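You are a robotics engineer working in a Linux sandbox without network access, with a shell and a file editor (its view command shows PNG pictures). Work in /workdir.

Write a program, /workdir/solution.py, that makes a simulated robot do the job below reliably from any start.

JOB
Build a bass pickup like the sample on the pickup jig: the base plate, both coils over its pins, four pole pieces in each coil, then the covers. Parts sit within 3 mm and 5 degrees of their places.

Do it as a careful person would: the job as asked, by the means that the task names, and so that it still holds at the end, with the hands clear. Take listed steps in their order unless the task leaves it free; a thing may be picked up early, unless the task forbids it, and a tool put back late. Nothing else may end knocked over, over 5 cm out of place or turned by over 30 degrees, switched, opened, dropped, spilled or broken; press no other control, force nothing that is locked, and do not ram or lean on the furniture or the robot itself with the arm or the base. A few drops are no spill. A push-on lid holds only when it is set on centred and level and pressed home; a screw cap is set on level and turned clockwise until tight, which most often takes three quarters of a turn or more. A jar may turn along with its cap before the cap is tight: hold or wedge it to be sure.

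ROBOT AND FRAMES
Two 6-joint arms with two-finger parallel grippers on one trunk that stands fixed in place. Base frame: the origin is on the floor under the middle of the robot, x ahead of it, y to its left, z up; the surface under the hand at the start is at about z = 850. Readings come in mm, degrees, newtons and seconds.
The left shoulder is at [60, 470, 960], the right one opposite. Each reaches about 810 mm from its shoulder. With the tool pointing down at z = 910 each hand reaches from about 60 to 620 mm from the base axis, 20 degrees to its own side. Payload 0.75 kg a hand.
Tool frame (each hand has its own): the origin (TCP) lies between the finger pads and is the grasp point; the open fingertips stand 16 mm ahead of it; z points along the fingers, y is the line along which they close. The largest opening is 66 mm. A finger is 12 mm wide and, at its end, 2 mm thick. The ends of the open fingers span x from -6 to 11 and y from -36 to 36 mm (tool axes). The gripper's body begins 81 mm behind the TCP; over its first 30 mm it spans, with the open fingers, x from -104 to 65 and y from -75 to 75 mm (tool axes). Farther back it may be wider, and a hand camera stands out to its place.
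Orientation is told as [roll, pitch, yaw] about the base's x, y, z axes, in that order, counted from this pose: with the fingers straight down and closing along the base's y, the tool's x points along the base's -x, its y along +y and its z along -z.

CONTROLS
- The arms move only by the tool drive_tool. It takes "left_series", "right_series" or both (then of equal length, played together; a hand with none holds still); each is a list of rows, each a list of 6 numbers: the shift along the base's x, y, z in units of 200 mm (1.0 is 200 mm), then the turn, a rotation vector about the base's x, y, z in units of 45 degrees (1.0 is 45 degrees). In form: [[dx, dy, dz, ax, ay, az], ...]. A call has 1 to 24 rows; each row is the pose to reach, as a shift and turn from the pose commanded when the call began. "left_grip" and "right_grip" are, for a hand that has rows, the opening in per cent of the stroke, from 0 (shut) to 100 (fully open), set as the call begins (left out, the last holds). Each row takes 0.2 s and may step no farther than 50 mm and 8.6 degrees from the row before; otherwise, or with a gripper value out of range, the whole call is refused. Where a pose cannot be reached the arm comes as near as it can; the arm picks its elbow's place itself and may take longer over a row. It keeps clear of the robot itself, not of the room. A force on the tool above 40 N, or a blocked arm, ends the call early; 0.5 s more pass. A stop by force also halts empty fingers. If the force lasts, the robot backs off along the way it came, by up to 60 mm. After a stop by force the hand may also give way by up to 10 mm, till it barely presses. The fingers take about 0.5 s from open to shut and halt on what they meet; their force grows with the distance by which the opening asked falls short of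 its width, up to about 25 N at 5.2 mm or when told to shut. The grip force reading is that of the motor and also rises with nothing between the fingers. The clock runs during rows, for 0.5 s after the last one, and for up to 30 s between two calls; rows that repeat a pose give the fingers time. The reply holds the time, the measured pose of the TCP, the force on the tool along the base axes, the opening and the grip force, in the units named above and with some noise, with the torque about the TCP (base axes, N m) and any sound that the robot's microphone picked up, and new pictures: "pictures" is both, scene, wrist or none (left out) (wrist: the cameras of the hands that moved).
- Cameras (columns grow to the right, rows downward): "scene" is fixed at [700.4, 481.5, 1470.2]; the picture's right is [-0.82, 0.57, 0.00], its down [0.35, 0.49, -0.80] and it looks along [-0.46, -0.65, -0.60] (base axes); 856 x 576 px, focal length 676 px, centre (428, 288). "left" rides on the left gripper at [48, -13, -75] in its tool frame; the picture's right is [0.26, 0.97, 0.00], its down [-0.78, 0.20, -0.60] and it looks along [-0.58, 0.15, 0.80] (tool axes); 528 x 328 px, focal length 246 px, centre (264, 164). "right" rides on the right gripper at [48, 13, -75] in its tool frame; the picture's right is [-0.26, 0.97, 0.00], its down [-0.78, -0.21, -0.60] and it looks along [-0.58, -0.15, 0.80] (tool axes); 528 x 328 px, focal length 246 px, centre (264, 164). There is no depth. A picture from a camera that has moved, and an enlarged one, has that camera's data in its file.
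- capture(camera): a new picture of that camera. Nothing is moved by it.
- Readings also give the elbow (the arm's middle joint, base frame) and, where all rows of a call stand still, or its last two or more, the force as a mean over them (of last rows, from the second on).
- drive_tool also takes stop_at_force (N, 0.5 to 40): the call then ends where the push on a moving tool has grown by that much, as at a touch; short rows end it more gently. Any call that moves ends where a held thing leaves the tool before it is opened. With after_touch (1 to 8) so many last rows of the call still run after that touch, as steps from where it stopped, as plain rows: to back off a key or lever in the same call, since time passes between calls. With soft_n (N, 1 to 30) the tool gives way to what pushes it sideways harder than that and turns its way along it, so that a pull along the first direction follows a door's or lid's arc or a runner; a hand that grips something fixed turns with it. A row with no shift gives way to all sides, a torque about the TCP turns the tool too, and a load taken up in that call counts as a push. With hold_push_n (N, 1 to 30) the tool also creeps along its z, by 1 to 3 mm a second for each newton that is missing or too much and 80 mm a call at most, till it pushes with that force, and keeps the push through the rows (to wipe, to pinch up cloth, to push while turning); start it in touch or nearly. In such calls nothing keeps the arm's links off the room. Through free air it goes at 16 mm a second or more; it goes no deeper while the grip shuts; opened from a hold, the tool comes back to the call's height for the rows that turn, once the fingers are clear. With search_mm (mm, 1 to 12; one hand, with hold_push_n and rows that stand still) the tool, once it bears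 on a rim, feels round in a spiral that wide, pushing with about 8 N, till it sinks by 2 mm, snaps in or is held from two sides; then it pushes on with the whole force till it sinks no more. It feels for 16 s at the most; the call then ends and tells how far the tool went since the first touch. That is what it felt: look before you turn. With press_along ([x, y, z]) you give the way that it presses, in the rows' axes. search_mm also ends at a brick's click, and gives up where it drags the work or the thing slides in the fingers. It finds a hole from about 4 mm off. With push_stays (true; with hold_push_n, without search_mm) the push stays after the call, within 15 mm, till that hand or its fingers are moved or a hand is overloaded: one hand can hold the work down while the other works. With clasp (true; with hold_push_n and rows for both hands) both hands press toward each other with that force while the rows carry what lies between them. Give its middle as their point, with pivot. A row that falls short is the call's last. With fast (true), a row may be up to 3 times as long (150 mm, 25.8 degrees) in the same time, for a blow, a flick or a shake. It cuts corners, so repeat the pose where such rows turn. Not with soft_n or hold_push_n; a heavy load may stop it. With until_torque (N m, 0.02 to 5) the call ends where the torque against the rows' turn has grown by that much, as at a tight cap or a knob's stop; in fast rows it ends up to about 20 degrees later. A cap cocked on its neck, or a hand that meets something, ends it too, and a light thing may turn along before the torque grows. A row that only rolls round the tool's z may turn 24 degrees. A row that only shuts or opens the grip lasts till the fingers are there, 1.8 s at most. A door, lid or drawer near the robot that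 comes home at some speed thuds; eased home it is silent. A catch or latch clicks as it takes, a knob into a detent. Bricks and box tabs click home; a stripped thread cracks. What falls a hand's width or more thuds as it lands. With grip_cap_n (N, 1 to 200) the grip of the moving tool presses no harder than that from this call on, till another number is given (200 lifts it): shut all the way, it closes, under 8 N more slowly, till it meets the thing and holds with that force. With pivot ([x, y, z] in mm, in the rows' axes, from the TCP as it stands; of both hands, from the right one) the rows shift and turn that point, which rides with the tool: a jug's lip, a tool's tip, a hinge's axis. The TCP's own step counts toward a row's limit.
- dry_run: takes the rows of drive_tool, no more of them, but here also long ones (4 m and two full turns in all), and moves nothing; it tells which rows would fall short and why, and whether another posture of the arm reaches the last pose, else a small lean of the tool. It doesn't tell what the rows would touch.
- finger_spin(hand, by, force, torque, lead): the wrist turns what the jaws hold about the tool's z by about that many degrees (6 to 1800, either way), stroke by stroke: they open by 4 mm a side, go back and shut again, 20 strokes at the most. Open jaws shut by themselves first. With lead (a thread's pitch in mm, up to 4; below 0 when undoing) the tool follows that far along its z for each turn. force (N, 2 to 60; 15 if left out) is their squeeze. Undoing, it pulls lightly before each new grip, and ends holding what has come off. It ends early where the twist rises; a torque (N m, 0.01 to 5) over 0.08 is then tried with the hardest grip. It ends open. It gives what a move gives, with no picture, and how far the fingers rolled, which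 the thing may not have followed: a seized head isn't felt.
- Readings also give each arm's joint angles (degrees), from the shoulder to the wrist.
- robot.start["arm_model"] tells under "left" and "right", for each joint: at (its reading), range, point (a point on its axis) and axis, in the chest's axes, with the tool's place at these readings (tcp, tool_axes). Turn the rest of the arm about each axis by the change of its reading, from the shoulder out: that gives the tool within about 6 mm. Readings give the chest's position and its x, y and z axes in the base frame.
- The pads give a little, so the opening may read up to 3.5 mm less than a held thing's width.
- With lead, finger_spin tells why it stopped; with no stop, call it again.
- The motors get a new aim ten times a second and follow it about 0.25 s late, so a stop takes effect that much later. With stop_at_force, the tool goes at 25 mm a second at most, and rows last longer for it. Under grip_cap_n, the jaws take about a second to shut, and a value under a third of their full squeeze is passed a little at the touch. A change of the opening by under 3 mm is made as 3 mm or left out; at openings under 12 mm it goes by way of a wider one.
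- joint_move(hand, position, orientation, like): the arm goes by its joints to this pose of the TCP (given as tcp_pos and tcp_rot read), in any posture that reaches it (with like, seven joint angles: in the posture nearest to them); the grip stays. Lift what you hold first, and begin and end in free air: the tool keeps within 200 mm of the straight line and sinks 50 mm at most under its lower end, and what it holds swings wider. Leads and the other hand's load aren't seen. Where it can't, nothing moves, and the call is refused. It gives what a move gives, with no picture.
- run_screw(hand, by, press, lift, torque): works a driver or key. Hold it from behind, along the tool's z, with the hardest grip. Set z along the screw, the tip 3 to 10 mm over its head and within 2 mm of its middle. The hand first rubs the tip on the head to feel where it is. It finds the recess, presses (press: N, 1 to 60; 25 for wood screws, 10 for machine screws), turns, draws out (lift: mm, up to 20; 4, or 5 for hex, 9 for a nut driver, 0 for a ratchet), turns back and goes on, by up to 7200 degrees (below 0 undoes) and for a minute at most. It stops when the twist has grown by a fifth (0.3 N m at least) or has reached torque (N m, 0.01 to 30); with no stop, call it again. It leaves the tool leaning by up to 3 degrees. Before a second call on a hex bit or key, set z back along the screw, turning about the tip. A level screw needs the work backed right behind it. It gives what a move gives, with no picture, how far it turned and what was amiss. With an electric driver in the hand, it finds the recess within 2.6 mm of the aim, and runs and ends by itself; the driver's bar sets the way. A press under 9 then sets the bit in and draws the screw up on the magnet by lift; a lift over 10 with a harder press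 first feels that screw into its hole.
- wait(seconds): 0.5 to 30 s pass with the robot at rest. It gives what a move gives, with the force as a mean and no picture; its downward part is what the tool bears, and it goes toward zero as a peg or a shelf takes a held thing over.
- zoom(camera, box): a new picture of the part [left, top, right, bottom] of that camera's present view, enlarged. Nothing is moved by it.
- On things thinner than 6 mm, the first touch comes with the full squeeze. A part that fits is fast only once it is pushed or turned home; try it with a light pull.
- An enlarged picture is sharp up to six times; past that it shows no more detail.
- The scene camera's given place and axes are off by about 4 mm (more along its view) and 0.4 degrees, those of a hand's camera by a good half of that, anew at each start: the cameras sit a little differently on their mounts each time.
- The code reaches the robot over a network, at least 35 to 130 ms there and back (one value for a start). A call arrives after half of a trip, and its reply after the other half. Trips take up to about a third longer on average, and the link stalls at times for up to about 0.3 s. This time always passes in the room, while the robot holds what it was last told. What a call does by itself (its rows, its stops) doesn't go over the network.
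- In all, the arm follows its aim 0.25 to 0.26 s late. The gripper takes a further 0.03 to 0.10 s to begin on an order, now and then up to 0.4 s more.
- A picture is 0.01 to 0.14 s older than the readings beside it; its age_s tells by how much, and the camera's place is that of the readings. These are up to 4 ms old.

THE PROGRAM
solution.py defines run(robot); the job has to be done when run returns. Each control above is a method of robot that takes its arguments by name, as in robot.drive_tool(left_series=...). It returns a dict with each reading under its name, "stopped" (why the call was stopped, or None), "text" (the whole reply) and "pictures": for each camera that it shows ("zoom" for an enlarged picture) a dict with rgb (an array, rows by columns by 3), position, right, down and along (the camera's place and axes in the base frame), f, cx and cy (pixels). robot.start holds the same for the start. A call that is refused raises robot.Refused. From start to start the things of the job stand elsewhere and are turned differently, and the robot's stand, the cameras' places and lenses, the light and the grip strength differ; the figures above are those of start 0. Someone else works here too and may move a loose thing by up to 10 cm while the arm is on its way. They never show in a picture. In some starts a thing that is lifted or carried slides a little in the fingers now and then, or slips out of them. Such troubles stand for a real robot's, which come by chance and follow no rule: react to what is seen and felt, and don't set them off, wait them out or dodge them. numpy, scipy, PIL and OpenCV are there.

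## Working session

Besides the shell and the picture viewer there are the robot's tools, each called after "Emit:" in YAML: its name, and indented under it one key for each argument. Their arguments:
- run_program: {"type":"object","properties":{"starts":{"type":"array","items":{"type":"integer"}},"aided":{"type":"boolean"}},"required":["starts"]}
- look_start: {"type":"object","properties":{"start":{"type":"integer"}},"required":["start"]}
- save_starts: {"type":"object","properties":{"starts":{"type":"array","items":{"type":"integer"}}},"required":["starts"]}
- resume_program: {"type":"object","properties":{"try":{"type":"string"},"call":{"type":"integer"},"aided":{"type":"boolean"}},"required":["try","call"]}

Start 0 reads:
t: 0.0
left_tcp_pos: [274.9, 87.7, 1110.5]
left_tcp_rot: [0.7, 0.6, -0.2]
left_force: [0.3, -0.5, 0.0]
left_torque: [0.04, -0.03, 0.0]
left_grip_width: 66.0
left_grip_force: 0.0
left_joint angles: [60.6, 19.1, 0.0, 54.2, 0.2, 107.6, 60.4]
left_elbow: [136.0, 335.0, 1224.1]
right_tcp_pos: [309.1, -171.5, 1096.5]
right_tcp_rot: [-0.6, 0.5, 0.2]
right_force: [0.5, 0.3, 0.0]
right_torque: [0.0, -0.02, 0.01]
right_grip_width: 66.0
right_grip_force: 0.1
right_joint angles: [50.2, 6.8, 0.0, 74.5, 0.0, 99.5, 49.9]
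right_elbow: [120.9, -397.1, 1251.0]
chest position: [-0.0, 0.1, 959.9]
chest axes: [[1.0, 0.0, 0.0], [0.0, 1.0, 0.0], [0.0, 0.0, 1.0]]
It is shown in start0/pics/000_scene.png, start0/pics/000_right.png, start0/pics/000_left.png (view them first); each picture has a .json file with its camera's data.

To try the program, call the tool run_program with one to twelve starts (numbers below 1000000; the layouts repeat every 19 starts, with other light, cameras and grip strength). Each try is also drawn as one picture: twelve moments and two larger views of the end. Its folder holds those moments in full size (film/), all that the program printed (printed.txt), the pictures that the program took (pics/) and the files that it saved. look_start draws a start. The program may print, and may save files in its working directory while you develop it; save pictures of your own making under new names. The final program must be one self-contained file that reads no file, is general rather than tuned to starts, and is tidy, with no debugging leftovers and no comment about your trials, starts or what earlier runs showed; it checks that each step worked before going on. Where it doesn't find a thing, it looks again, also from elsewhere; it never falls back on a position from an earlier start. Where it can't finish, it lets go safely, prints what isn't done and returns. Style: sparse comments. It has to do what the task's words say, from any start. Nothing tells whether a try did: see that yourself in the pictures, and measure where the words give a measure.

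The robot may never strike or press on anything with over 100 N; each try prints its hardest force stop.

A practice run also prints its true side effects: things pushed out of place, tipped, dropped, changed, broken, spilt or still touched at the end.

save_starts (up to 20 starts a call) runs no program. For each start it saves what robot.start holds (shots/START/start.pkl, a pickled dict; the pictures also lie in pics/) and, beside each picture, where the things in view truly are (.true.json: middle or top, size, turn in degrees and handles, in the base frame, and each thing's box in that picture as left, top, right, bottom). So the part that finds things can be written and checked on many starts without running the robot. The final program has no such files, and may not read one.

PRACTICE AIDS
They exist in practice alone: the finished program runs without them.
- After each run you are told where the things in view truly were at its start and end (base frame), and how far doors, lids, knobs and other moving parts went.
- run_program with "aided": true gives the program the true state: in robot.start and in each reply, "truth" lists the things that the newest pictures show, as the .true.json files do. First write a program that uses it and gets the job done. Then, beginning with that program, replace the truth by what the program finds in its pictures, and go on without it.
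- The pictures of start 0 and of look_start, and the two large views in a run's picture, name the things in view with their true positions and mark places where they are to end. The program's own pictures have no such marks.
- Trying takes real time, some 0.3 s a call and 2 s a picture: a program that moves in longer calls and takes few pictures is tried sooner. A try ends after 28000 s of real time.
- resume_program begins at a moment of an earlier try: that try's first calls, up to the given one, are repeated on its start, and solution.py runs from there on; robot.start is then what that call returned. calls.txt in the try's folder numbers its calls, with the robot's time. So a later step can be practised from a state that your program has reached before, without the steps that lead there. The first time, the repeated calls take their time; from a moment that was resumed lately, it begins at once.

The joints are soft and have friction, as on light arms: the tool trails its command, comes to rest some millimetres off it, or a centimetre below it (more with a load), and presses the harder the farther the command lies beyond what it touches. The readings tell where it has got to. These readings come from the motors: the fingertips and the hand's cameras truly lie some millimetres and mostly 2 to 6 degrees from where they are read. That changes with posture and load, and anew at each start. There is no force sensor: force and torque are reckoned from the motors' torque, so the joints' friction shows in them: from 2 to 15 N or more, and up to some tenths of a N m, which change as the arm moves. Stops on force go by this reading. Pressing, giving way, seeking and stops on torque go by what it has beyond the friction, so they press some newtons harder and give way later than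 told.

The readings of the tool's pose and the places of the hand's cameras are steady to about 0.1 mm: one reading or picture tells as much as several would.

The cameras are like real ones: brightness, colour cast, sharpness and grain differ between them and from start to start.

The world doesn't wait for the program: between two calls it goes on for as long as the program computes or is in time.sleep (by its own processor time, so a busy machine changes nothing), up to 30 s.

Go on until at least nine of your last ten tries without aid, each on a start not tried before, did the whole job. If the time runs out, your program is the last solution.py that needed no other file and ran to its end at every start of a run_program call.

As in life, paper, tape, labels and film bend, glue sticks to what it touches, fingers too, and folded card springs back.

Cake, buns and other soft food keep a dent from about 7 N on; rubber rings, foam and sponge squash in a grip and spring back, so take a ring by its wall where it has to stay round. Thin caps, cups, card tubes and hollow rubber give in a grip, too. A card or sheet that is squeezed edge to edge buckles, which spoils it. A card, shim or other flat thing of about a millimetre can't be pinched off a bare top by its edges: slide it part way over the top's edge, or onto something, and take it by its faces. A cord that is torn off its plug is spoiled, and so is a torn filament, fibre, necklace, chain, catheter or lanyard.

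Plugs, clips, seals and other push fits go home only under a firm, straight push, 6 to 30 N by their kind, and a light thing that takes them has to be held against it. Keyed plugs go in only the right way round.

```bash
cd /workdir; ls -laR . | head -50; cat start0/pics/*.json; nproc; free -g; python3 -c "import cv2, numpy, scipy; print(cv2.__version__, numpy.__version__, scipy.__version__)"
```

```text
.:
total 16
drwxr-xr-x  4 agent agent 4096 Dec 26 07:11 .
drwxr-xr-x 22 root  root  4096 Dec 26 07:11 ..
drwxr-xr-x  2 agent agent 4096 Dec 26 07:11 pics
drwxr-xr-x  3 agent agent 4096 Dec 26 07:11 start0

./pics:
total 8
drwxr-xr-x 2 agent agent 4096 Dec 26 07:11 .
drwxr-xr-x 4 agent agent 4096 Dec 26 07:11 ..

./start0:
total 12
drwxr-xr-x 3 agent agent 4096 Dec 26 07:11 .
drwxr-xr-x 4 agent agent 4096 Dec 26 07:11 ..
drwxr-xr-x 2 agent agent 4096 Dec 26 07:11 pics

./start0/pics:
total 1148
drwxr-xr-x 2 agent agent   4096 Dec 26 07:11 .
drwxr-xr-x 3 agent agent   4096 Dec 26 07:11 ..
-rw-r--r-- 1 agent agent    193 Jan  1  1970 000_left.json
-rw-r--r-- 1 agent agent 244691 Jan  1  1970 000_left.png
-rw-r--r-- 1 agent agent    198 Jan  1  1970 000_right.json
-rw-r--r-- 1 agent agent 260123 Jan  1  1970 000_right.png
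-rw-r--r-- 1 agent agent    195 Jan  1  1970 000_scene.json
-rw-r--r-- 1 agent agent 646321 Jan  1  1970 000_scene.png
{"position": [229.0, 74.9, 1185.2], "right": [-0.2515, 0.9678, 0.0151], "down": [0.7833, 0.1943, 0.5904], "along": [0.5685, 0.1603, -0.807], "f": 246.3, "cx": 264.0, "cy": 164.0, "age_s": 0.04}{"position": [261.9, -158.2, 1172.2], "right": [0.2526, 0.9675, -0.012], "down": [0.7821, -0.1969, 0.5912], "along": [0.5696, -0.1588, -0.8065], "f": 246.3, "cx": 264.0, "cy": 164.0, "age_s": 0.017}{"position": [700.4, 481.5, 1470.2], "right": [-0.8182, 0.5749, 0.0], "down": [0.3457, 0.4921, -0.799], "along": [-0.4593, -0.6537, -0.6014], "f": 675.6, "cx": 428.0, "cy": 288.0, "age_s": 0.098}2
               total        used        free      shared  buff/cache   available
Mem:               3           0           3           0           0           3
Swap:              0           0           0
4.12.0 2.3.5 1.16.1
```

View /workdir/start0/pics/000_scene.png

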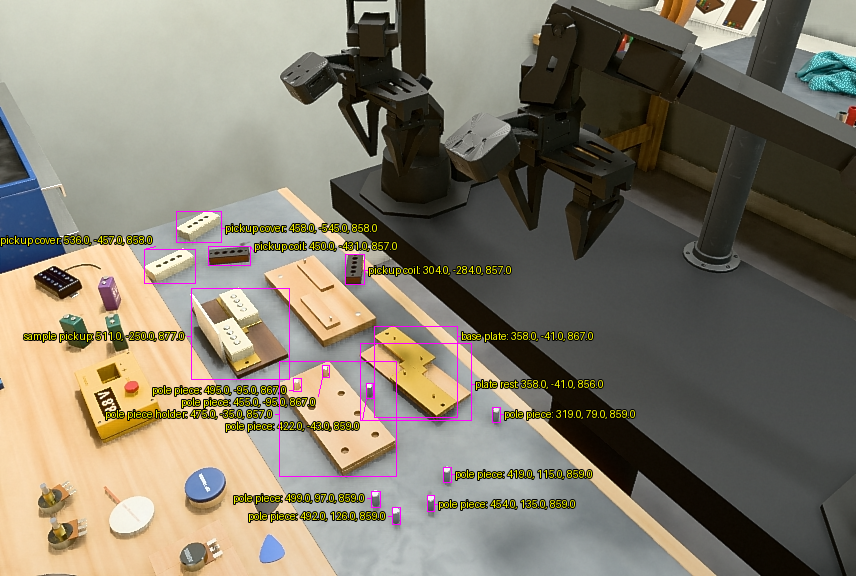

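View /workdir/start0/pics/000_right.png

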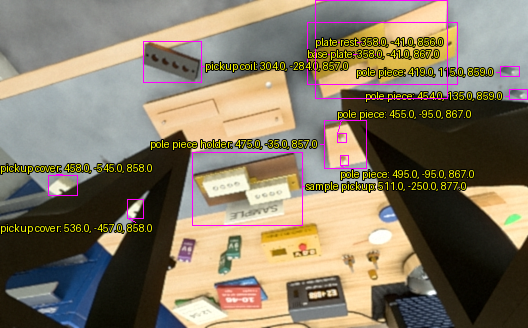

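View /workdir/start0/pics/000_left.png

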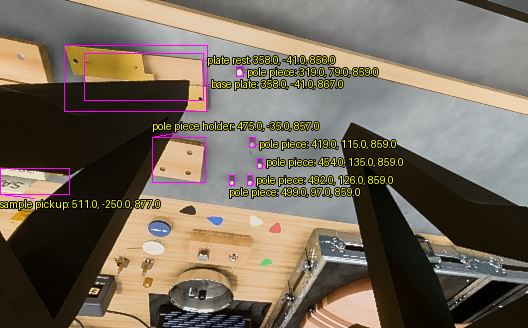

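Emit:
save_starts:
  starts: [0,1,2,3,4,5,6,7,8,9,10,11,12,13,14,15,16,17,18]

```text
shots/0: start.pkl, pics/000_scene.true.json, pics/000_right.true.json, pics/000_left.true.json
shots/1: start.pkl, pics/000_scene.true.json, pics/000_right.true.json, pics/000_left.true.json
shots/2: start.pkl, pics/000_scene.true.json, pics/000_right.true.json, pics/000_left.true.json
shots/3: start.pkl, pics/000_scene.true.json, pics/000_right.true.json, pics/000_left.true.json
shots/4: start.pkl, pics/000_scene.true.json, pics/000_right.true.json, pics/000_left.true.json
shots/5: start.pkl, pics/000_scene.true.json, pics/000_right.true.json, pics/000_left.true.json
shots/6: start.pkl, pics/000_scene.true.json, pics/000_right.true.json, pics/000_left.true.json
shots/7: start.pkl, pics/000_scene.true.json, pics/000_right.true.json, pics/000_left.true.json
shots/8: start.pkl, pics/000_scene.true.json, pics/000_right.true.json, pics/000_left.true.json
shots/9: start.pkl, pics/000_scene.true.json, pics/000_right.true.json, pics/000_left.true.json
shots/10: start.pkl, pics/000_scene.true.json, pics/000_right.true.json, pics/000_left.true.json
shots/11: start.pkl, pics/000_scene.true.json, pics/000_right.true.json, pics/000_left.true.json
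shots/12: start.pkl, pics/000_scene.true.json, pics/000_right.true.json, pics/000_left.true.json
shots/13: start.pkl, pics/000_scene.true.json, pics/000_right.true.json, pics/000_left.true.json
shots/14: start.pkl, pics/000_scene.true.json, pics/000_right.true.json, pics/000_left.true.json
shots/15: start.pkl, pics/000_scene.true.json, pics/000_right.true.json, pics/000_left.true.json
shots/16: start.pkl, pics/000_scene.true.json, pics/000_right.true.json, pics/000_left.true.json
shots/17: start.pkl, pics/000_scene.true.json, pics/000_right.true.json, pics/000_left.true.json
shots/18: start.pkl, pics/000_scene.true.json, pics/000_right.true.json, pics/000_left.true.json
```

```bash
cd /workdir; ls -la shots/0 shots/0/pics; python3 -c "
import json
d=json.load(open('shots/0/pics/000_scene.true.json'))
for t in (d if isinstance(d,list) else d.items()): print(t)
import pickle
s=pickle.load(open('shots/0/start.pkl','rb'))
for k,v in s.items():
    if k!='pictures': print(k,v)
for k,v in s['pictures'].items(): print(k,{a:(b if a!='rgb' else b.shape) for a,b in v.items()})
"
```

```text
shots/0:
total 2476
drwxr-xr-x  3 agent agent    4096 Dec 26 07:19 .
drwxr-xr-x 21 agent agent    4096 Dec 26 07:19 ..
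drwxr-xr-x  2 agent agent    4096 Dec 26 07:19 pics
-rw-r--r--  1 agent agent 2522845 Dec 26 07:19 start.pkl

shots/0/pics:
total 1164
drwxr-xr-x 2 agent agent   4096 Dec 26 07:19 .
drwxr-xr-x 3 agent agent   4096 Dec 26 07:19 ..
-rw-r--r-- 1 agent agent    193 Jan  1  1970 000_left.json
-rw-r--r-- 1 agent agent 240845 Jan  1  1970 000_left.png
-rw-r--r-- 1 agent agent   2527 Jan  1  1970 000_left.true.json
-rw-r--r-- 1 agent agent    198 Jan  1  1970 000_right.json
-rw-r--r-- 1 agent agent 254840 Jan  1  1970 000_right.png
-rw-r--r-- 1 agent agent   2581 Jan  1  1970 000_right.true.json
-rw-r--r-- 1 agent agent    195 Jan  1  1970 000_scene.json
-rw-r--r-- 1 agent agent 656568 Jan  1  1970 000_scene.png
-rw-r--r-- 1 agent agent   2739 Jan  1  1970 000_scene.true.json
('time_s', 0.0)
('things', [{'name': 'base plate', 'centre': [358.0, -41.0, 867.0], 'size': [161.0, 68.0, 9.0], 'yaw': -83.0, 'tilt': 0, 'foot_top_z': [863.0, 872.0], 'box': [374, 326, 457, 417]}, {'name': 'pickup coil', 'centre': [304.0, -284.0, 857.0], 'size': [62.0, 24.0, 14.0], 'yaw': 56.0, 'tilt': 0, 'foot_top_z': [850.0, 864.0], 'box': [345, 254, 364, 284]}, {'name': 'pickup cover', 'centre': [458.0, -545.0, 858.0], 'size': [68.0, 30.0, 17.0], 'yaw': -158.0, 'tilt': 0, 'foot_top_z': [850.0, 867.0], 'box': [176, 211, 221, 242]}, {'name': 'pole piece', 'centre': [419.0, 115.0, 859.0], 'size': [8.0, 8.0, 19.0], 'yaw': -102.0, 'tilt': 0, 'foot_top_z': [850.0, 869.0], 'box': [443, 467, 451, 482]}, {'name': 'pole piece', 'centre': [499.0, 97.0, 859.0], 'size': [8.0, 8.0, 19.0], 'yaw': -14.0, 'tilt': 0, 'foot_top_z': [850.0, 869.0], 'box': [371, 491, 380, 507]}, {'name': 'pole piece', 'centre': [422.0, -43.0, 859.0], 'size': [8.0, 8.0, 19.0], 'yaw': -103.0, 'tilt': 0, 'foot_top_z': [850.0, 869.0], 'box': [366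, 383, 373, 398]}, {'name': 'pole piece', 'centre': [455.0, -95.0, 867.0], 'size': [8.0, 8.0, 19.0], 'yaw': -90.0, 'tilt': 0, 'foot_top_z': [858.0, 877.0], 'box': [322, 365, 329, 377]}, {'name': 'pickup coil', 'centre': [450.0, -431.0, 857.0], 'size': [62.0, 24.0, 14.0], 'yaw': -26.0, 'tilt': 0, 'foot_top_z': [850.0, 864.0], 'box': [208, 246, 250, 265]}, {'name': 'pickup cover', 'centre': [536.0, -457.0, 858.0], 'size': [68.0, 30.0, 17.0], 'yaw': -167.0, 'tilt': 0, 'foot_top_z': [850.0, 867.0], 'box': [144, 249, 195, 283]}, {'name': 'pole piece', 'centre': [319.0, 79.0, 859.0], 'size': [8.0, 8.0, 19.0], 'yaw': 73.0, 'tilt': 0, 'foot_top_z': [850.0, 869.0], 'box': [492, 407, 500, 422]}, {'name': 'pole piece', 'centre': [454.0, 135.0, 859.0], 'size': [8.0, 8.0, 19.0], 'yaw': -10.0, 'tilt': 0, 'foot_top_z': [850.0, 869.0], 'box': [427, 495, 434, 511]}, {'name': 'pole piece', 'centre': [492.0, 126.0, 859.0], 'size': [8.0, 8.0, 19.0], 'yaw': 106.0, 'tilt': 0, 'foot_top_z': [850.0, 869.0], 'box': [392, 507, 400, 524]}, {'name': 'pole piece', 'centre': [495.0, -95.0, 867.0], 'size': [8.0, 8.0, 19.0], 'yaw': -90.0, 'tilt': 0, 'foot_top_z': [858.0, 877.0], 'box': [293, 378, 301, 391]}, {'name': 'plate rest', 'centre': [358.0, -41.0, 856.0], 'size': [150.0, 60.0, 13.0], 'yaw': -83.0, 'tilt': 0, 'foot_top_z': [850.0, 863.0], 'box': [360, 343, 471, 420]}, {'name': 'pole piece holder', 'centre': [475.0, -35.0, 857.0], 'size': [160.0, 70.0, 14.0], 'yaw': -90.0, 'tilt': 0, 'foot_top_z': [850.0, 864.0], 'box': [279, 361, 396, 476]}, {'name': 'sample pickup', 'centre': [511.0, -250.0, 877.0], 'size': [170.0, 75.0, 55.0], 'yaw': -90.0, 'tilt': 0, 'foot_top_z': [850.0, 905.0], 'box': [191, 288, 289, 379]}])
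stopped None
text t: 0.0
left_tcp_pos: [274.9, 87.7, 1110.5]
left_tcp_rot: [0.7, 0.6, -0.2]
left_force: [0.3, -0.5, 0.0]
left_torque: [0.04, -0.03, 0.0]
left_grip_width: 66.0
left_grip_force: 0.0
left_joint angles: [60.6, 19.1, 0.0, 54.2, 0.2, 107.6, 60.4]
left_elbow: [136.0, 335.0, 1224.1]
right_tcp_pos: [309.1, -171.5, 1096.5]
right_tcp_rot: [-0.6, 0.5, 0.2]
right_force: [0.5, 0.3, 0.0]
right_torque: [0.0, -0.02, 0.01]
right_grip_width: 66.0
right_grip_force: 0.1
right_joint angles: [50.2, 6.8, 0.0, 74.5, 0.0, 99.5, 49.9]
right_elbow: [120.9, -397.1, 1251.0]
chest position: [-0.0, 0.1, 959.9]
chest axes: [[1.0, 0.0, 0.0], [0.0, 1.0, 0.0], [0.0, 0.0, 1.0]]
t 0.0
left_tcp_pos [274.9, 87.7, 1110.5]
left_tcp_rot [0.7, 0.6, -0.2]
left_force [0.3, -0.5, 0.0]
left_torque [0.04, -0.03, 0.0]
left_grip_width 66.0
left_grip_force 0.0
left_joint angles [60.6, 19.1, 0.0, 54.2, 0.2, 107.6, 60.4]
left_elbow [136.0, 335.0, 1224.1]
right_tcp_pos [309.1, -171.5, 1096.5]
right_tcp_rot [-0.6, 0.5, 0.2]
right_force [0.5, 0.3, 0.0]
right_torque [0.0, -0.02, 0.01]
right_grip_width 66.0
right_grip_force 0.1
right_joint angles [50.2, 6.8, 0.0, 74.5, 0.0, 99.5, 49.9]
right_elbow [120.9, -397.1, 1251.0]
chest position [-0.0, 0.1, 959.9]
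chest axes [[1.0, 0.0, 0.0], [0.0, 1.0, 0.0], [0.0, 0.0, 1.0]]
arm_model {'left': {'at': [60.59, 19.09, 0.0, 54.19, 0.19, 107.64, 60.36], 'range': [[-175.0, 175.0], [-104.0, 70.0], [0.0, 0.0], [2.0, 178.0], [-175.0, 175.0], [-105.0, 126.0], [-175.0, 175.0]], 'point': [[60.0, 470.0, -48.1], [60.0, 470.0, 0.0], [60.0, 470.0, 0.0], [135.8, 335.5, 264.0], [229.9, 168.6, 321.5], [276.9, 85.2, 350.3], [275.8, 86.5, 245.6]], 'axis': [[0.0, 0.0, -1.0], [0.8712, 0.491, 0.0], [0.0, 0.0, 0.0], [0.8712, 0.491, 0.0], [-0.4702, 0.8343, -0.2876], [0.8716, 0.4902, -0.0031], [0.0106, -0.0124, 0.9999]], 'slides': [False, False, False, False, False, False, False], 'tcp': [274.8, 87.7, 150.6], 'tool_axes': [[-0.9999, 0.0042, 0.0099], [0.0043, 0.9999, 0.0124], [-0.0098, 0.0124, -0.9999]]}, 'right': {'at': [50.15, 6.83, 0.0, 74.46, 0.04, 99.49, 49.9], 'range': [[-175.0, 175.0], [-104.0, 70.0], [0.0, 0.0], [2.0, 178.0], [-175.0, 175.0], [-105.0, 126.0], [-175.0, 175.0]], 'point': [[60.0, -470.0, -48.0], [60.0, -470.0, 0.0], [60.0, -470.0, 0.0], [120.8, -397.2, 290.8], [247.4, -245.4, 321.1], [310.8, -169.5, 336.2], [309.8, -170.6, 231.5]], 'axis': [[0.0, 0.0, 1.0], [-0.7677, 0.6408, 0.0], [0.0, 0.0, 0.0], [-0.7677, 0.6408, 0.0], [0.6334, 0.7589, 0.1513], [-0.7678, 0.6407, 0.0007], [-0.0093, -0.0101, -0.9999]], 'slides': [False, False, False, False, False, False, False], 'tcp': [309.0, -171.5, 136.5], 'tool_axes': [[-1.0, -0.0037, 0.0085], [-0.0038, 0.9999, -0.0101], [-0.0085, -0.0101, -0.9999]]}}
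scene {'position': array([ 700.4,  481.5, 1470.2]), 'right': array([-0.8182,  0.5749,  0.    ]), 'down': array([ 0.3457,  0.4921, -0.799 ]), 'along': array([-0.4593, -0.6537, -0.6014]), 'f': 675.6, 'cx': 428.0, 'cy': 288.0, 'age_s': 0.098, 'rgb': (576, 856, 3)}
right {'position': array([ 261.9, -158.2, 1172.2]), 'right': array([ 0.2526,  0.9675, -0.012 ]), 'down': array([ 0.7821, -0.1969,  0.5912]), 'along': array([ 0.5696, -0.1588, -0.8065]), 'f': 246.3, 'cx': 264.0, 'cy': 164.0, 'age_s': 0.017, 'rgb': (328, 528, 3)}
left {'position': array([ 229. ,   74.9, 1185.2]), 'right': array([-0.2515,  0.9678,  0.0151]), 'down': array([0.7833, 0.1943, 0.5904]), 'along': array([ 0.5685,  0.1603, -0.807 ]), 'f': 246.3, 'cx': 264.0, 'cy': 164.0, 'age_s': 0.04, 'rgb': (328, 528, 3)}
```

View /workdir/shots/0/pics/000_scene.png

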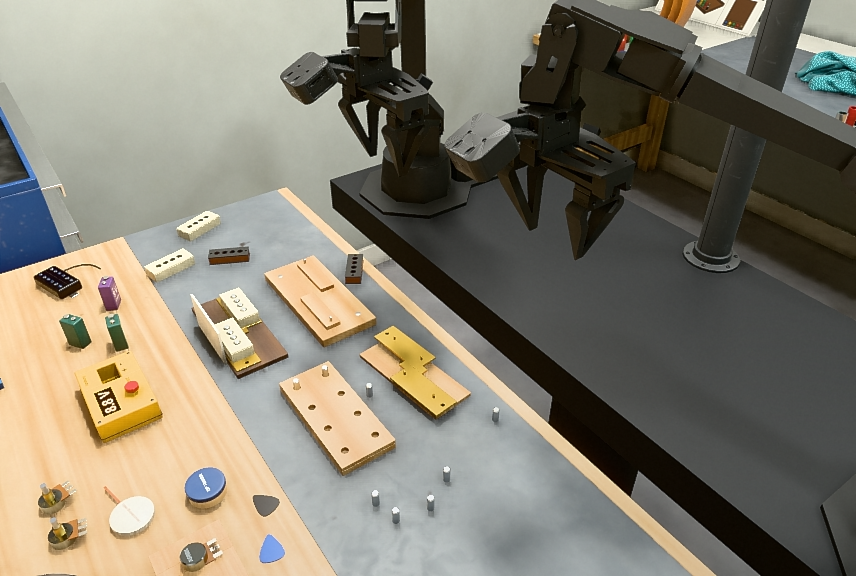

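```bash
cd /workdir; mkdir -p w; cat > w/mont.py <<'E'
import cv2,numpy as np,sys
def mont(files,out,cols=2,scale=1.0,labels=None):
    ims=[cv2.imread(f) if isinstance(f,str) else f for f in files]
    ims=[cv2.resize(i,None,fx=scale,fy=scale,interpolation=cv2.INTER_AREA if scale<1 else cv2.INTER_CUBIC) for i in ims]
    h=max(i.shape[0] for i in ims);w=max(i.shape[1] for i in ims)
    rows=(len(ims)+cols-1)//cols
    M=np.zeros((rows*h,cols*w,3),np.uint8)
    for k,i in enumerate(ims):
        i=i.copy()
        if labels: cv2.putText(i,str(labels[k]),(5,20),0,0.6,(0,0,255),2)
        M[k//cols*h:k//cols*h+i.shape[0],k%cols*w:k%cols*w+i.shape[1]]=i
    cv2.imwrite(out,M)
E
cd w; python3 -c "
from mont import *
for j,r in enumerate([range(1,7),range(7,13),range(13,19)]):
    mont([f'../shots/{i}/pics/000_scene.png' for i in r],f'm{j}.png',2,1.0,list(r))
"
python3 - <<'E'
import json,pickle
for i in range(19):
    d=json.load(open(f'/workdir/shots/{i}/pics/000_scene.true.json'))
    s=pickle.load(open(f'/workdir/shots/{i}/start.pkl','rb'))
    p=s['pictures']['scene']
    print(i,p['position'],p['along'],p['f'],s['left_tcp_pos'],s['right_tcp_pos'],s['chest position'],s['pictures']['left']['f'])
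    L={}
    for t in d['things']: L.setdefault(t['name'],[]).append(t)
    for n,ts in sorted(L.items()):
        print('   ',n,ts[0]['size'],[(*map(int,t['centre']),int(t['yaw']))+((t['tilt'],) if t['tilt'] else ()) if n!='pole piece' else tuple(map(int,t['centre']))+((t['tilt'],) if t['tilt'] else ()) for t in ts])
E
```

```text
0 [ 700.4  481.5 1470.2] [-0.4593 -0.6537 -0.6014] 675.6 [274.9, 87.7, 1110.5] [309.1, -171.5, 1096.5] [-0.0, 0.1, 959.9] 246.3
    base plate [161.0, 68.0, 9.0] [(358, -41, 867, -83)]
    pickup coil [62.0, 24.0, 14.0] [(304, -284, 857, 56), (450, -431, 857, -26)]
    pickup cover [68.0, 30.0, 17.0] [(458, -545, 858, -158), (536, -457, 858, -167)]
    plate rest [150.0, 60.0, 13.0] [(358, -41, 856, -83)]
    pole piece [8.0, 8.0, 19.0] [(419, 115, 859), (499, 97, 859), (422, -43, 859), (455, -95, 867), (319, 79, 859), (454, 135, 859), (492, 126, 859), (495, -95, 867)]
    pole piece holder [160.0, 70.0, 14.0] [(475, -35, 857, -90)]
    sample pickup [170.0, 75.0, 55.0] [(511, -250, 877, -90)]
1 [1017.5  168.6 1574.3] [-0.7141 -0.277  -0.6429] 791.3 [304.4, 179.9, 1068.8] [276.5, -82.1, 1068.2] [0.0, 0.2, 960.0] 246.3
    base plate [161.0, 68.0, 9.0] [(428, 43, 867, -97)]
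    pickup coil [62.0, 24.0, 14.0] [(369, -295, 857, -129), (499, -371, 857, -76)]
    pickup cover [68.0, 30.0, 17.0] [(393, -408, 858, 127), (611, -318, 858, 163)]
    plate rest [150.0, 60.0, 13.0] [(428, 43, 856, -97)]
    pole piece [8.0, 8.0, 19.0] [(471, 217, 859), (431, 175, 859), (401, 187, 859), (505, 5, 867), (376, 216, 859), (484, 178, 859), (545, 45, 867), (545, 5, 867)]
    pole piece holder [160.0, 70.0, 14.0] [(525, 65, 857, -90)]
    sample pickup [170.0, 75.0, 55.0] [(561, -150, 877, -90)]
2 [ 815.8  291.  1592. ] [-0.5991 -0.3463 -0.722 ] 664.8 [368.3, 256.7, 1069.4] [286.0, -35.4, 1067.4] [0.0, 0.1, 959.9] 246.3
    base plate [161.0, 68.0, 9.0] [(310, 115, 867, -90)]
    pickup coil [62.0, 24.0, 14.0] [(328, -339, 857, -41), (279, -409, 857, -30)]
    pickup cover [68.0, 30.0, 17.0] [(453, -294, 858, 53), (254, -290, 858, -98)]
    plate rest [150.0, 60.0, 13.0] [(310, 115, 856, -90)]
    pole piece [8.0, 8.0, 19.0] [(365, 119, 859), (328, 245, 859), (455, 248, 859), (413, 45, 867), (274, 242, 859), (402, 228, 859), (373, 161, 859), (453, 39, 867)]
    pole piece holder [160.0, 70.0, 14.0] [(442, 101, 857, -99)]
    sample pickup [170.0, 75.0, 55.0] [(461, -100, 877, -90)]
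3 [ 648.2  181.6 1718.3] [-0.337  -0.3678 -0.8667] 668.1 [273.1, 95.1, 1100.4] [262.0, -121.2, 1068.4] [-0.2, -0.2, 960.1] 246.3
    base plate [161.0, 68.0, 9.0] [(310, 15, 867, -90)]
    pickup coil [62.0, 24.0, 14.0] [(262, -119, 857, -98), (355, -452, 857, 117)]
    pickup cover [68.0, 30.0, 17.0] [(501, -349, 858, 126), (297, -370, 858, 164)]
    plate rest [150.0, 60.0, 13.0] [(310, 15, 856, -90)]
    pole piece [8.0, 8.0, 19.0] [(249, 67, 859), (288, 132, 859), (399, 189, 859), (421, -31, 867), (463, 114, 859), (368, 51, 859), (247, 31, 859), (461, -34, 867)]
    pole piece holder [160.0, 70.0, 14.0] [(446, 28, 857, -94)]
    sample pickup [170.0, 75.0, 55.0] [(461, -200, 877, -90)]
4 [ 918.   275.4 1462.2] [-0.6556 -0.4467 -0.6088] 668.5 [268.1, 106.5, 1068.5] [303.8, -179.4, 1088.9] [0.1, -0.1, 960.2] 246.3
    base plate [161.0, 68.0, 9.0] [(362, -10, 867, -91)]
    pickup coil [62.0, 24.0, 14.0] [(328, -362, 857, 83), (368, -441, 857, 161)]
    pickup cover [68.0, 30.0, 17.0] [(429, -356, 858, 108), (318, -219, 858, -82)]
    plate rest [150.0, 60.0, 13.0] [(362, -10, 856, -91)]
    pole piece [8.0, 8.0, 19.0] [(304, 5, 859), (414, 161, 859), (460, 144, 859), (466, -28, 867), (404, 95, 859), (516, 166, 859), (438, 25, 854, 90), (506, -31, 867)]
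    pole piece holder [160.0, 70.0, 14.0] [(491, 30, 857, -94)]
    sample pickup [170.0, 75.0, 55.0] [(511, -200, 877, -90)]
5 [ 671.7  488.9 1460.2] [-0.4929 -0.6492 -0.5793] 740.2 [270.3, 103.4, 1068.3] [265.6, -113.4, 1068.9] [0.2, 0.0, 960.1] 246.3
    base plate [161.0, 68.0, 9.0] [(312, 11, 867, -90)]
    pickup coil [62.0, 24.0, 14.0] [(499, -371, 857, -18), (422, -410, 857, 128)]
    pickup cover [68.0, 30.0, 17.0] [(328, -428, 858, 121), (295, -331, 858, -97)]
    plate rest [150.0, 60.0, 13.0] [(312, 11, 856, -90)]
    pole piece [8.0, 8.0, 19.0] [(250, 101, 859), (267, 142, 859), (242, 40, 859), (414, -50, 867), (338, 151, 859), (368, 4, 859), (381, 141, 859), (454, -48, 867)]
    pole piece holder [160.0, 70.0, 14.0] [(431, 11, 857, -87)]
    sample pickup [170.0, 75.0, 55.0] [(461, -200, 877, -90)]
6 [1038.1   55.8 1553. ] [-0.7548 -0.1019 -0.648 ] 790.0 [345.5, 234.8, 1069.5] [278.9, -72.6, 1067.7] [-0.1, 0.1, 960.0] 246.3
    base plate [161.0, 68.0, 9.0] [(418, 108, 867, -91)]
    pickup coil [62.0, 24.0, 14.0] [(575, -249, 857, 97), (486, -369, 857, 54)]
    pickup cover [68.0, 30.0, 17.0] [(357, -52, 858, 111), (467, -274, 858, 98)]
    plate rest [150.0, 60.0, 13.0] [(418, 108, 856, -91)]
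    pole piece [8.0, 8.0, 19.0] [(360, 134, 859), (445, 230, 859), (568, 139, 859), (505, 55, 867), (538, 257, 859), (429, 283, 859), (545, 95, 867), (545, 55, 867)]
    pole piece holder [160.0, 70.0, 14.0] [(525, 115, 857, -90)]
    sample pickup [170.0, 75.0, 55.0] [(561, -100, 877, -90)]
7 [ 611.4  286.2 1746.7] [-0.343  -0.3627 -0.8665] 669.6 [267.6, 109.3, 1091.9] [279.4, -72.4, 1067.7] [0.2, -0.1, 960.0] 246.3
    base plate [161.0, 68.0, 9.0] [(295, 61, 867, -86)]
    pickup coil [62.0, 24.0, 14.0] [(270, -321, 857, -60), (371, -393, 857, -112)]
    pickup cover [68.0, 30.0, 17.0] [(493, -307, 858, -87), (434, -400, 858, 105)]
    plate rest [150.0, 60.0, 13.0] [(295, 61, 856, -86)]
    pole piece [8.0, 8.0, 19.0] [(356, 81, 859), (405, 246, 859), (405, 45, 867), (405, 5, 867), (406, 180, 859), (331, 167, 859), (339, 198, 859), (445, 5, 867)]
    pole piece holder [160.0, 70.0, 14.0] [(425, 65, 857, -90)]
    sample pickup [170.0, 75.0, 55.0] [(461, -150, 877, -90)]
8 [ 934.5  118.9 1645.4] [-0.6516 -0.0993 -0.7521] 766.6 [347.6, 232.5, 1068.8] [285.6, -35.7, 1067.3] [0.1, -0.1, 960.0] 246.3
    base plate [161.0, 68.0, 9.0] [(410, 165, 867, -90)]
    pickup coil [62.0, 24.0, 14.0] [(363, -80, 857, 63), (449, -270, 857, -155)]
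    pickup cover [68.0, 30.0, 17.0] [(590, -182, 858, -146), (446, -196, 858, 145)]
    plate rest [150.0, 60.0, 13.0] [(410, 165, 856, -90)]
    pole piece [8.0, 8.0, 19.0] [(543, 147, 868, 28), (382, 264, 859), (541, 305, 859), (505, 105, 867), (483, 292, 859), (468, 233, 859), (341, 181, 859), (545, 105, 867)]
    pole piece holder [160.0, 70.0, 14.0] [(525, 165, 857, -90)]
    sample pickup [170.0, 75.0, 55.0] [(561, -50, 877, -90)]
9 [ 880.3  421.1 1580.3] [-0.5458 -0.4645 -0.6974] 657.6 [288.4, 205.4, 1117.2] [282.3, -57.0, 1067.8] [-0.0, -0.0, 960.1] 246.3
    base plate [161.0, 68.0, 9.0] [(347, 160, 867, -92)]
    pickup coil [62.0, 24.0, 14.0] [(337, -239, 857, -110), (544, -242, 857, -146)]
    pickup cover [68.0, 30.0, 17.0] [(495, -349, 858, -2), (453, -195, 858, 83)]
    plate rest [150.0, 60.0, 13.0] [(347, 160, 856, -92)]
    pole piece [8.0, 8.0, 19.0] [(415, 203, 859), (326, 280, 859), (331, 333, 859), (455, 105, 867), (519, 164, 859), (413, 141, 859), (516, 301, 859), (495, 105, 867)]
    pole piece holder [160.0, 70.0, 14.0] [(475, 165, 857, -90)]
    sample pickup [170.0, 75.0, 55.0] [(511, -50, 877, -90)]
10 [ 847.1 -327.1 1647.2] [-0.6543  0.1686 -0.7372] 755.5 [267.9, 108.5, 1094.1] [310.0, -169.3, 1068.4] [0.1, -0.1, 959.9] 246.3
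    base plate [161.0, 68.0, 9.0] [(331, -8, 867, -90)]
    pickup coil [62.0, 24.0, 14.0] [(268, -291, 857, -56), (393, -469, 857, -112)]
    pickup cover [68.0, 30.0, 17.0] [(362, -350, 858, -162), (320, -476, 858, 79)]
    plate rest [150.0, 60.0, 13.0] [(331, -8, 856, -90)]
    pole piece [8.0, 8.0, 19.0] [(271, 115, 859), (405, 88, 859), (372, 140, 859), (409, -43, 867), (275, 172, 859), (259, 81, 859), (264, 1, 859), (448, -49, 867)]
    pole piece holder [160.0, 70.0, 14.0] [(437, 13, 857, -99)]
    sample pickup [170.0, 75.0, 55.0] [(461, -200, 877, -90)]
11 [ 852.1  396.6 1551.5] [-0.6197 -0.4138 -0.6669] 673.4 [305.9, 338.0, 1120.2] [287.0, -33.3, 1067.6] [0.0, -0.0, 959.9] 246.3
    base plate [161.0, 68.0, 9.0] [(332, 174, 867, -84)]
    pickup coil [62.0, 24.0, 14.0] [(254, -123, 857, 38), (265, -265, 857, 109)]
    pickup cover [68.0, 30.0, 17.0] [(518, -208, 858, 172), (393, -249, 858, -126)]
    plate rest [150.0, 60.0, 13.0] [(332, 174, 856, -84)]
    pole piece [8.0, 8.0, 19.0] [(459, 266, 859), (430, 337, 859), (377, 306, 859), (415, 92, 867), (350, 337, 859), (261, 167, 859), (315, 286, 859), (454, 94, 867)]
    pole piece holder [160.0, 70.0, 14.0] [(431, 153, 857, -86)]
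    sample pickup [170.0, 75.0, 55.0] [(461, -50, 877, -90)]
12 [-178.   403.  1553.3] [ 0.5516 -0.4788 -0.683 ] 791.3 [353.4, 222.8, 1068.6] [285.8, -41.2, 1067.6] [-0.0, 0.2, 960.2] 246.3
    base plate [161.0, 68.0, 9.0] [(318, 100, 867, -90)]
    pickup coil [62.0, 24.0, 14.0] [(384, -257, 857, -155), (284, -259, 857, -153)]
    pickup cover [68.0, 30.0, 17.0] [(403, -365, 858, -101), (525, -250, 858, 100)]
    plate rest [150.0, 60.0, 13.0] [(318, 100, 856, -90)]
    pole piece [8.0, 8.0, 19.0] [(372, 96, 859), (355, 211, 859), (451, 250, 859), (405, 55, 867), (411, 235, 859), (306, 208, 859), (368, 276, 859), (445, 55, 867)]
    pole piece holder [160.0, 70.0, 14.0] [(425, 115, 857, -90)]
    sample pickup [170.0, 75.0, 55.0] [(461, -100, 877, -90)]
13 [ 603.4  510.6 1481.5] [-0.3873 -0.7124 -0.5852] 766.1 [282.7, 58.3, 1067.3] [336.1, -248.4, 1105.1] [-0.1, 0.1, 960.1] 246.3
    base plate [161.0, 68.0, 9.0] [(360, -35, 867, -90)]
    pickup coil [62.0, 24.0, 14.0] [(544, -409, 857, 160), (352, -486, 857, 69)]
    pickup cover [68.0, 30.0, 17.0] [(435, -381, 858, 10), (458, -504, 858, -115)]
    plate rest [150.0, 60.0, 13.0] [(360, -35, 856, -90)]
    pole piece [8.0, 8.0, 19.0] [(298, 46, 859), (415, 57, 859), (425, -22, 859), (473, -110, 867), (376, 95, 859), (296, -20, 859), (306, 81, 859), (513, -112, 867)]
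    pole piece holder [160.0, 70.0, 14.0] [(496, -51, 857, -92)]
    sample pickup [170.0, 75.0, 55.0] [(511, -250, 877, -90)]
14 [ 981.7 -202.4 1606.2] [-0.6782  0.1488 -0.7197] 699.5 [336.3, 248.7, 1101.6] [277.7, -77.0, 1068.0] [-0.1, -0.1, 960.0] 246.3
    base plate [161.0, 68.0, 9.0] [(346, 55, 867, -75)]
    pickup coil [62.0, 24.0, 14.0] [(393, -309, 857, -14), (558, -328, 857, 113)]
    pickup cover [68.0, 30.0, 17.0] [(307, -304, 858, 74), (376, -406, 858, 84)]
    plate rest [150.0, 60.0, 13.0] [(346, 55, 856, -75)]
    pole piece [8.0, 8.0, 19.0] [(425, 238, 859), (349, 199, 859), (294, 168, 859), (455, 5, 867), (362, 252, 859), (421, 57, 859), (518, 83, 859), (495, 5, 867)]
    pole piece holder [160.0, 70.0, 14.0] [(475, 65, 857, -90)]
    sample pickup [170.0, 75.0, 55.0] [(511, -150, 877, -90)]
15 [ 975.4  162.2 1577.5] [-0.6663 -0.3013 -0.6821] 791.3 [355.9, 218.6, 1069.2] [273.3, -92.0, 1068.4] [0.0, 0.0, 960.0] 246.3
    base plate [161.0, 68.0, 9.0] [(365, 46, 867, -88)]
    pickup coil [62.0, 24.0, 14.0] [(497, -297, 857, 35), (320, -261, 857, 179)]
    pickup cover [68.0, 30.0, 17.0] [(337, -365, 858, -143), (505, -416, 858, -36)]
    plate rest [150.0, 60.0, 13.0] [(365, 46, 856, -88)]
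    pole piece [8.0, 8.0, 19.0] [(304, 99, 859), (432, 77, 859), (305, 73, 859), (473, 18, 867), (390, 155, 859), (443, 236, 859), (368, 244, 859), (512, 13, 867)]
    pole piece holder [160.0, 70.0, 14.0] [(500, 75, 857, -98)]
    sample pickup [170.0, 75.0, 55.0] [(511, -150, 877, -90)]
16 [ 822.4  351.6 1545.1] [-0.5148 -0.5187 -0.6826] 696.0 [274.9, 89.1, 1112.6] [303.5, -181.3, 1069.5] [-0.1, -0.1, 959.9] 246.3
    base plate [161.0, 68.0, 9.0] [(412, -36, 867, -92)]
    pickup coil [62.0, 24.0, 14.0] [(470, -418, 857, -56), (385, -557, 857, -25)]
    pickup cover [68.0, 30.0, 17.0] [(377, -473, 858, 114), (562, -405, 858, 64)]
    plate rest [150.0, 60.0, 13.0] [(412, -36, 856, -92)]
    pole piece [8.0, 8.0, 19.0] [(527, 124, 859), (482, -33, 859), (443, 66, 859), (525, -96, 867), (544, 70, 859), (478, 36, 859), (346, -38, 859), (564, -106, 867)]
    pole piece holder [160.0, 70.0, 14.0] [(558, -43, 857, -104)]
    sample pickup [170.0, 75.0, 55.0] [(561, -250, 877, -90)]
17 [ 852.5   30.3 1697.3] [-0.5905 -0.1516 -0.7927] 772.9 [278.0, 77.7, 1068.1] [307.1, -175.0, 1124.5] [0.2, 0.0, 960.1] 246.3
    base plate [161.0, 68.0, 9.0] [(341, -2, 867, -98)]
    pickup coil [62.0, 24.0, 14.0] [(524, -392, 857, 151), (323, -322, 857, -102)]
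    pickup cover [68.0, 30.0, 17.0] [(377, -436, 858, -2), (439, -367, 858, 107)]
    plate rest [150.0, 60.0, 13.0] [(341, -2, 856, -98)]
    pole piece [8.0, 8.0, 19.0] [(321, 163, 859), (353, 106, 859), (407, 23, 859), (455, -45, 867), (276, 35, 859), (467, 175, 859), (518, 40, 859), (495, -45, 867)]
    pole piece holder [160.0, 70.0, 14.0] [(475, 15, 857, -90)]
    sample pickup [170.0, 75.0, 55.0] [(511, -200, 877, -90)]
18 [ 672.4  288.7 1705.2] [-0.4217 -0.3464 -0.838 ] 638.2 [338.9, 244.8, 1068.8] [283.9, -50.4, 1067.5] [-0.1, -0.2, 959.9] 246.3
    base plate [161.0, 68.0, 9.0] [(304, 154, 867, -90)]
    pickup coil [62.0, 24.0, 14.0] [(352, -307, 857, -41), (264, -307, 857, 61)]
    pickup cover [68.0, 30.0, 17.0] [(449, -292, 858, 90), (328, -401, 858, 6)]
    plate rest [150.0, 60.0, 13.0] [(304, 154, 856, -90)]
    pole piece [8.0, 8.0, 19.0] [(374, 208, 859), (367, 108, 859), (321, 296, 859), (410, 49, 867), (360, 289, 859), (443, 258, 859), (388, 122, 859), (450, 48, 867)]
    pole piece holder [160.0, 70.0, 14.0] [(431, 108, 857, -91)]
    sample pickup [170.0, 75.0, 55.0] [(461, -100, 877, -90)]
```

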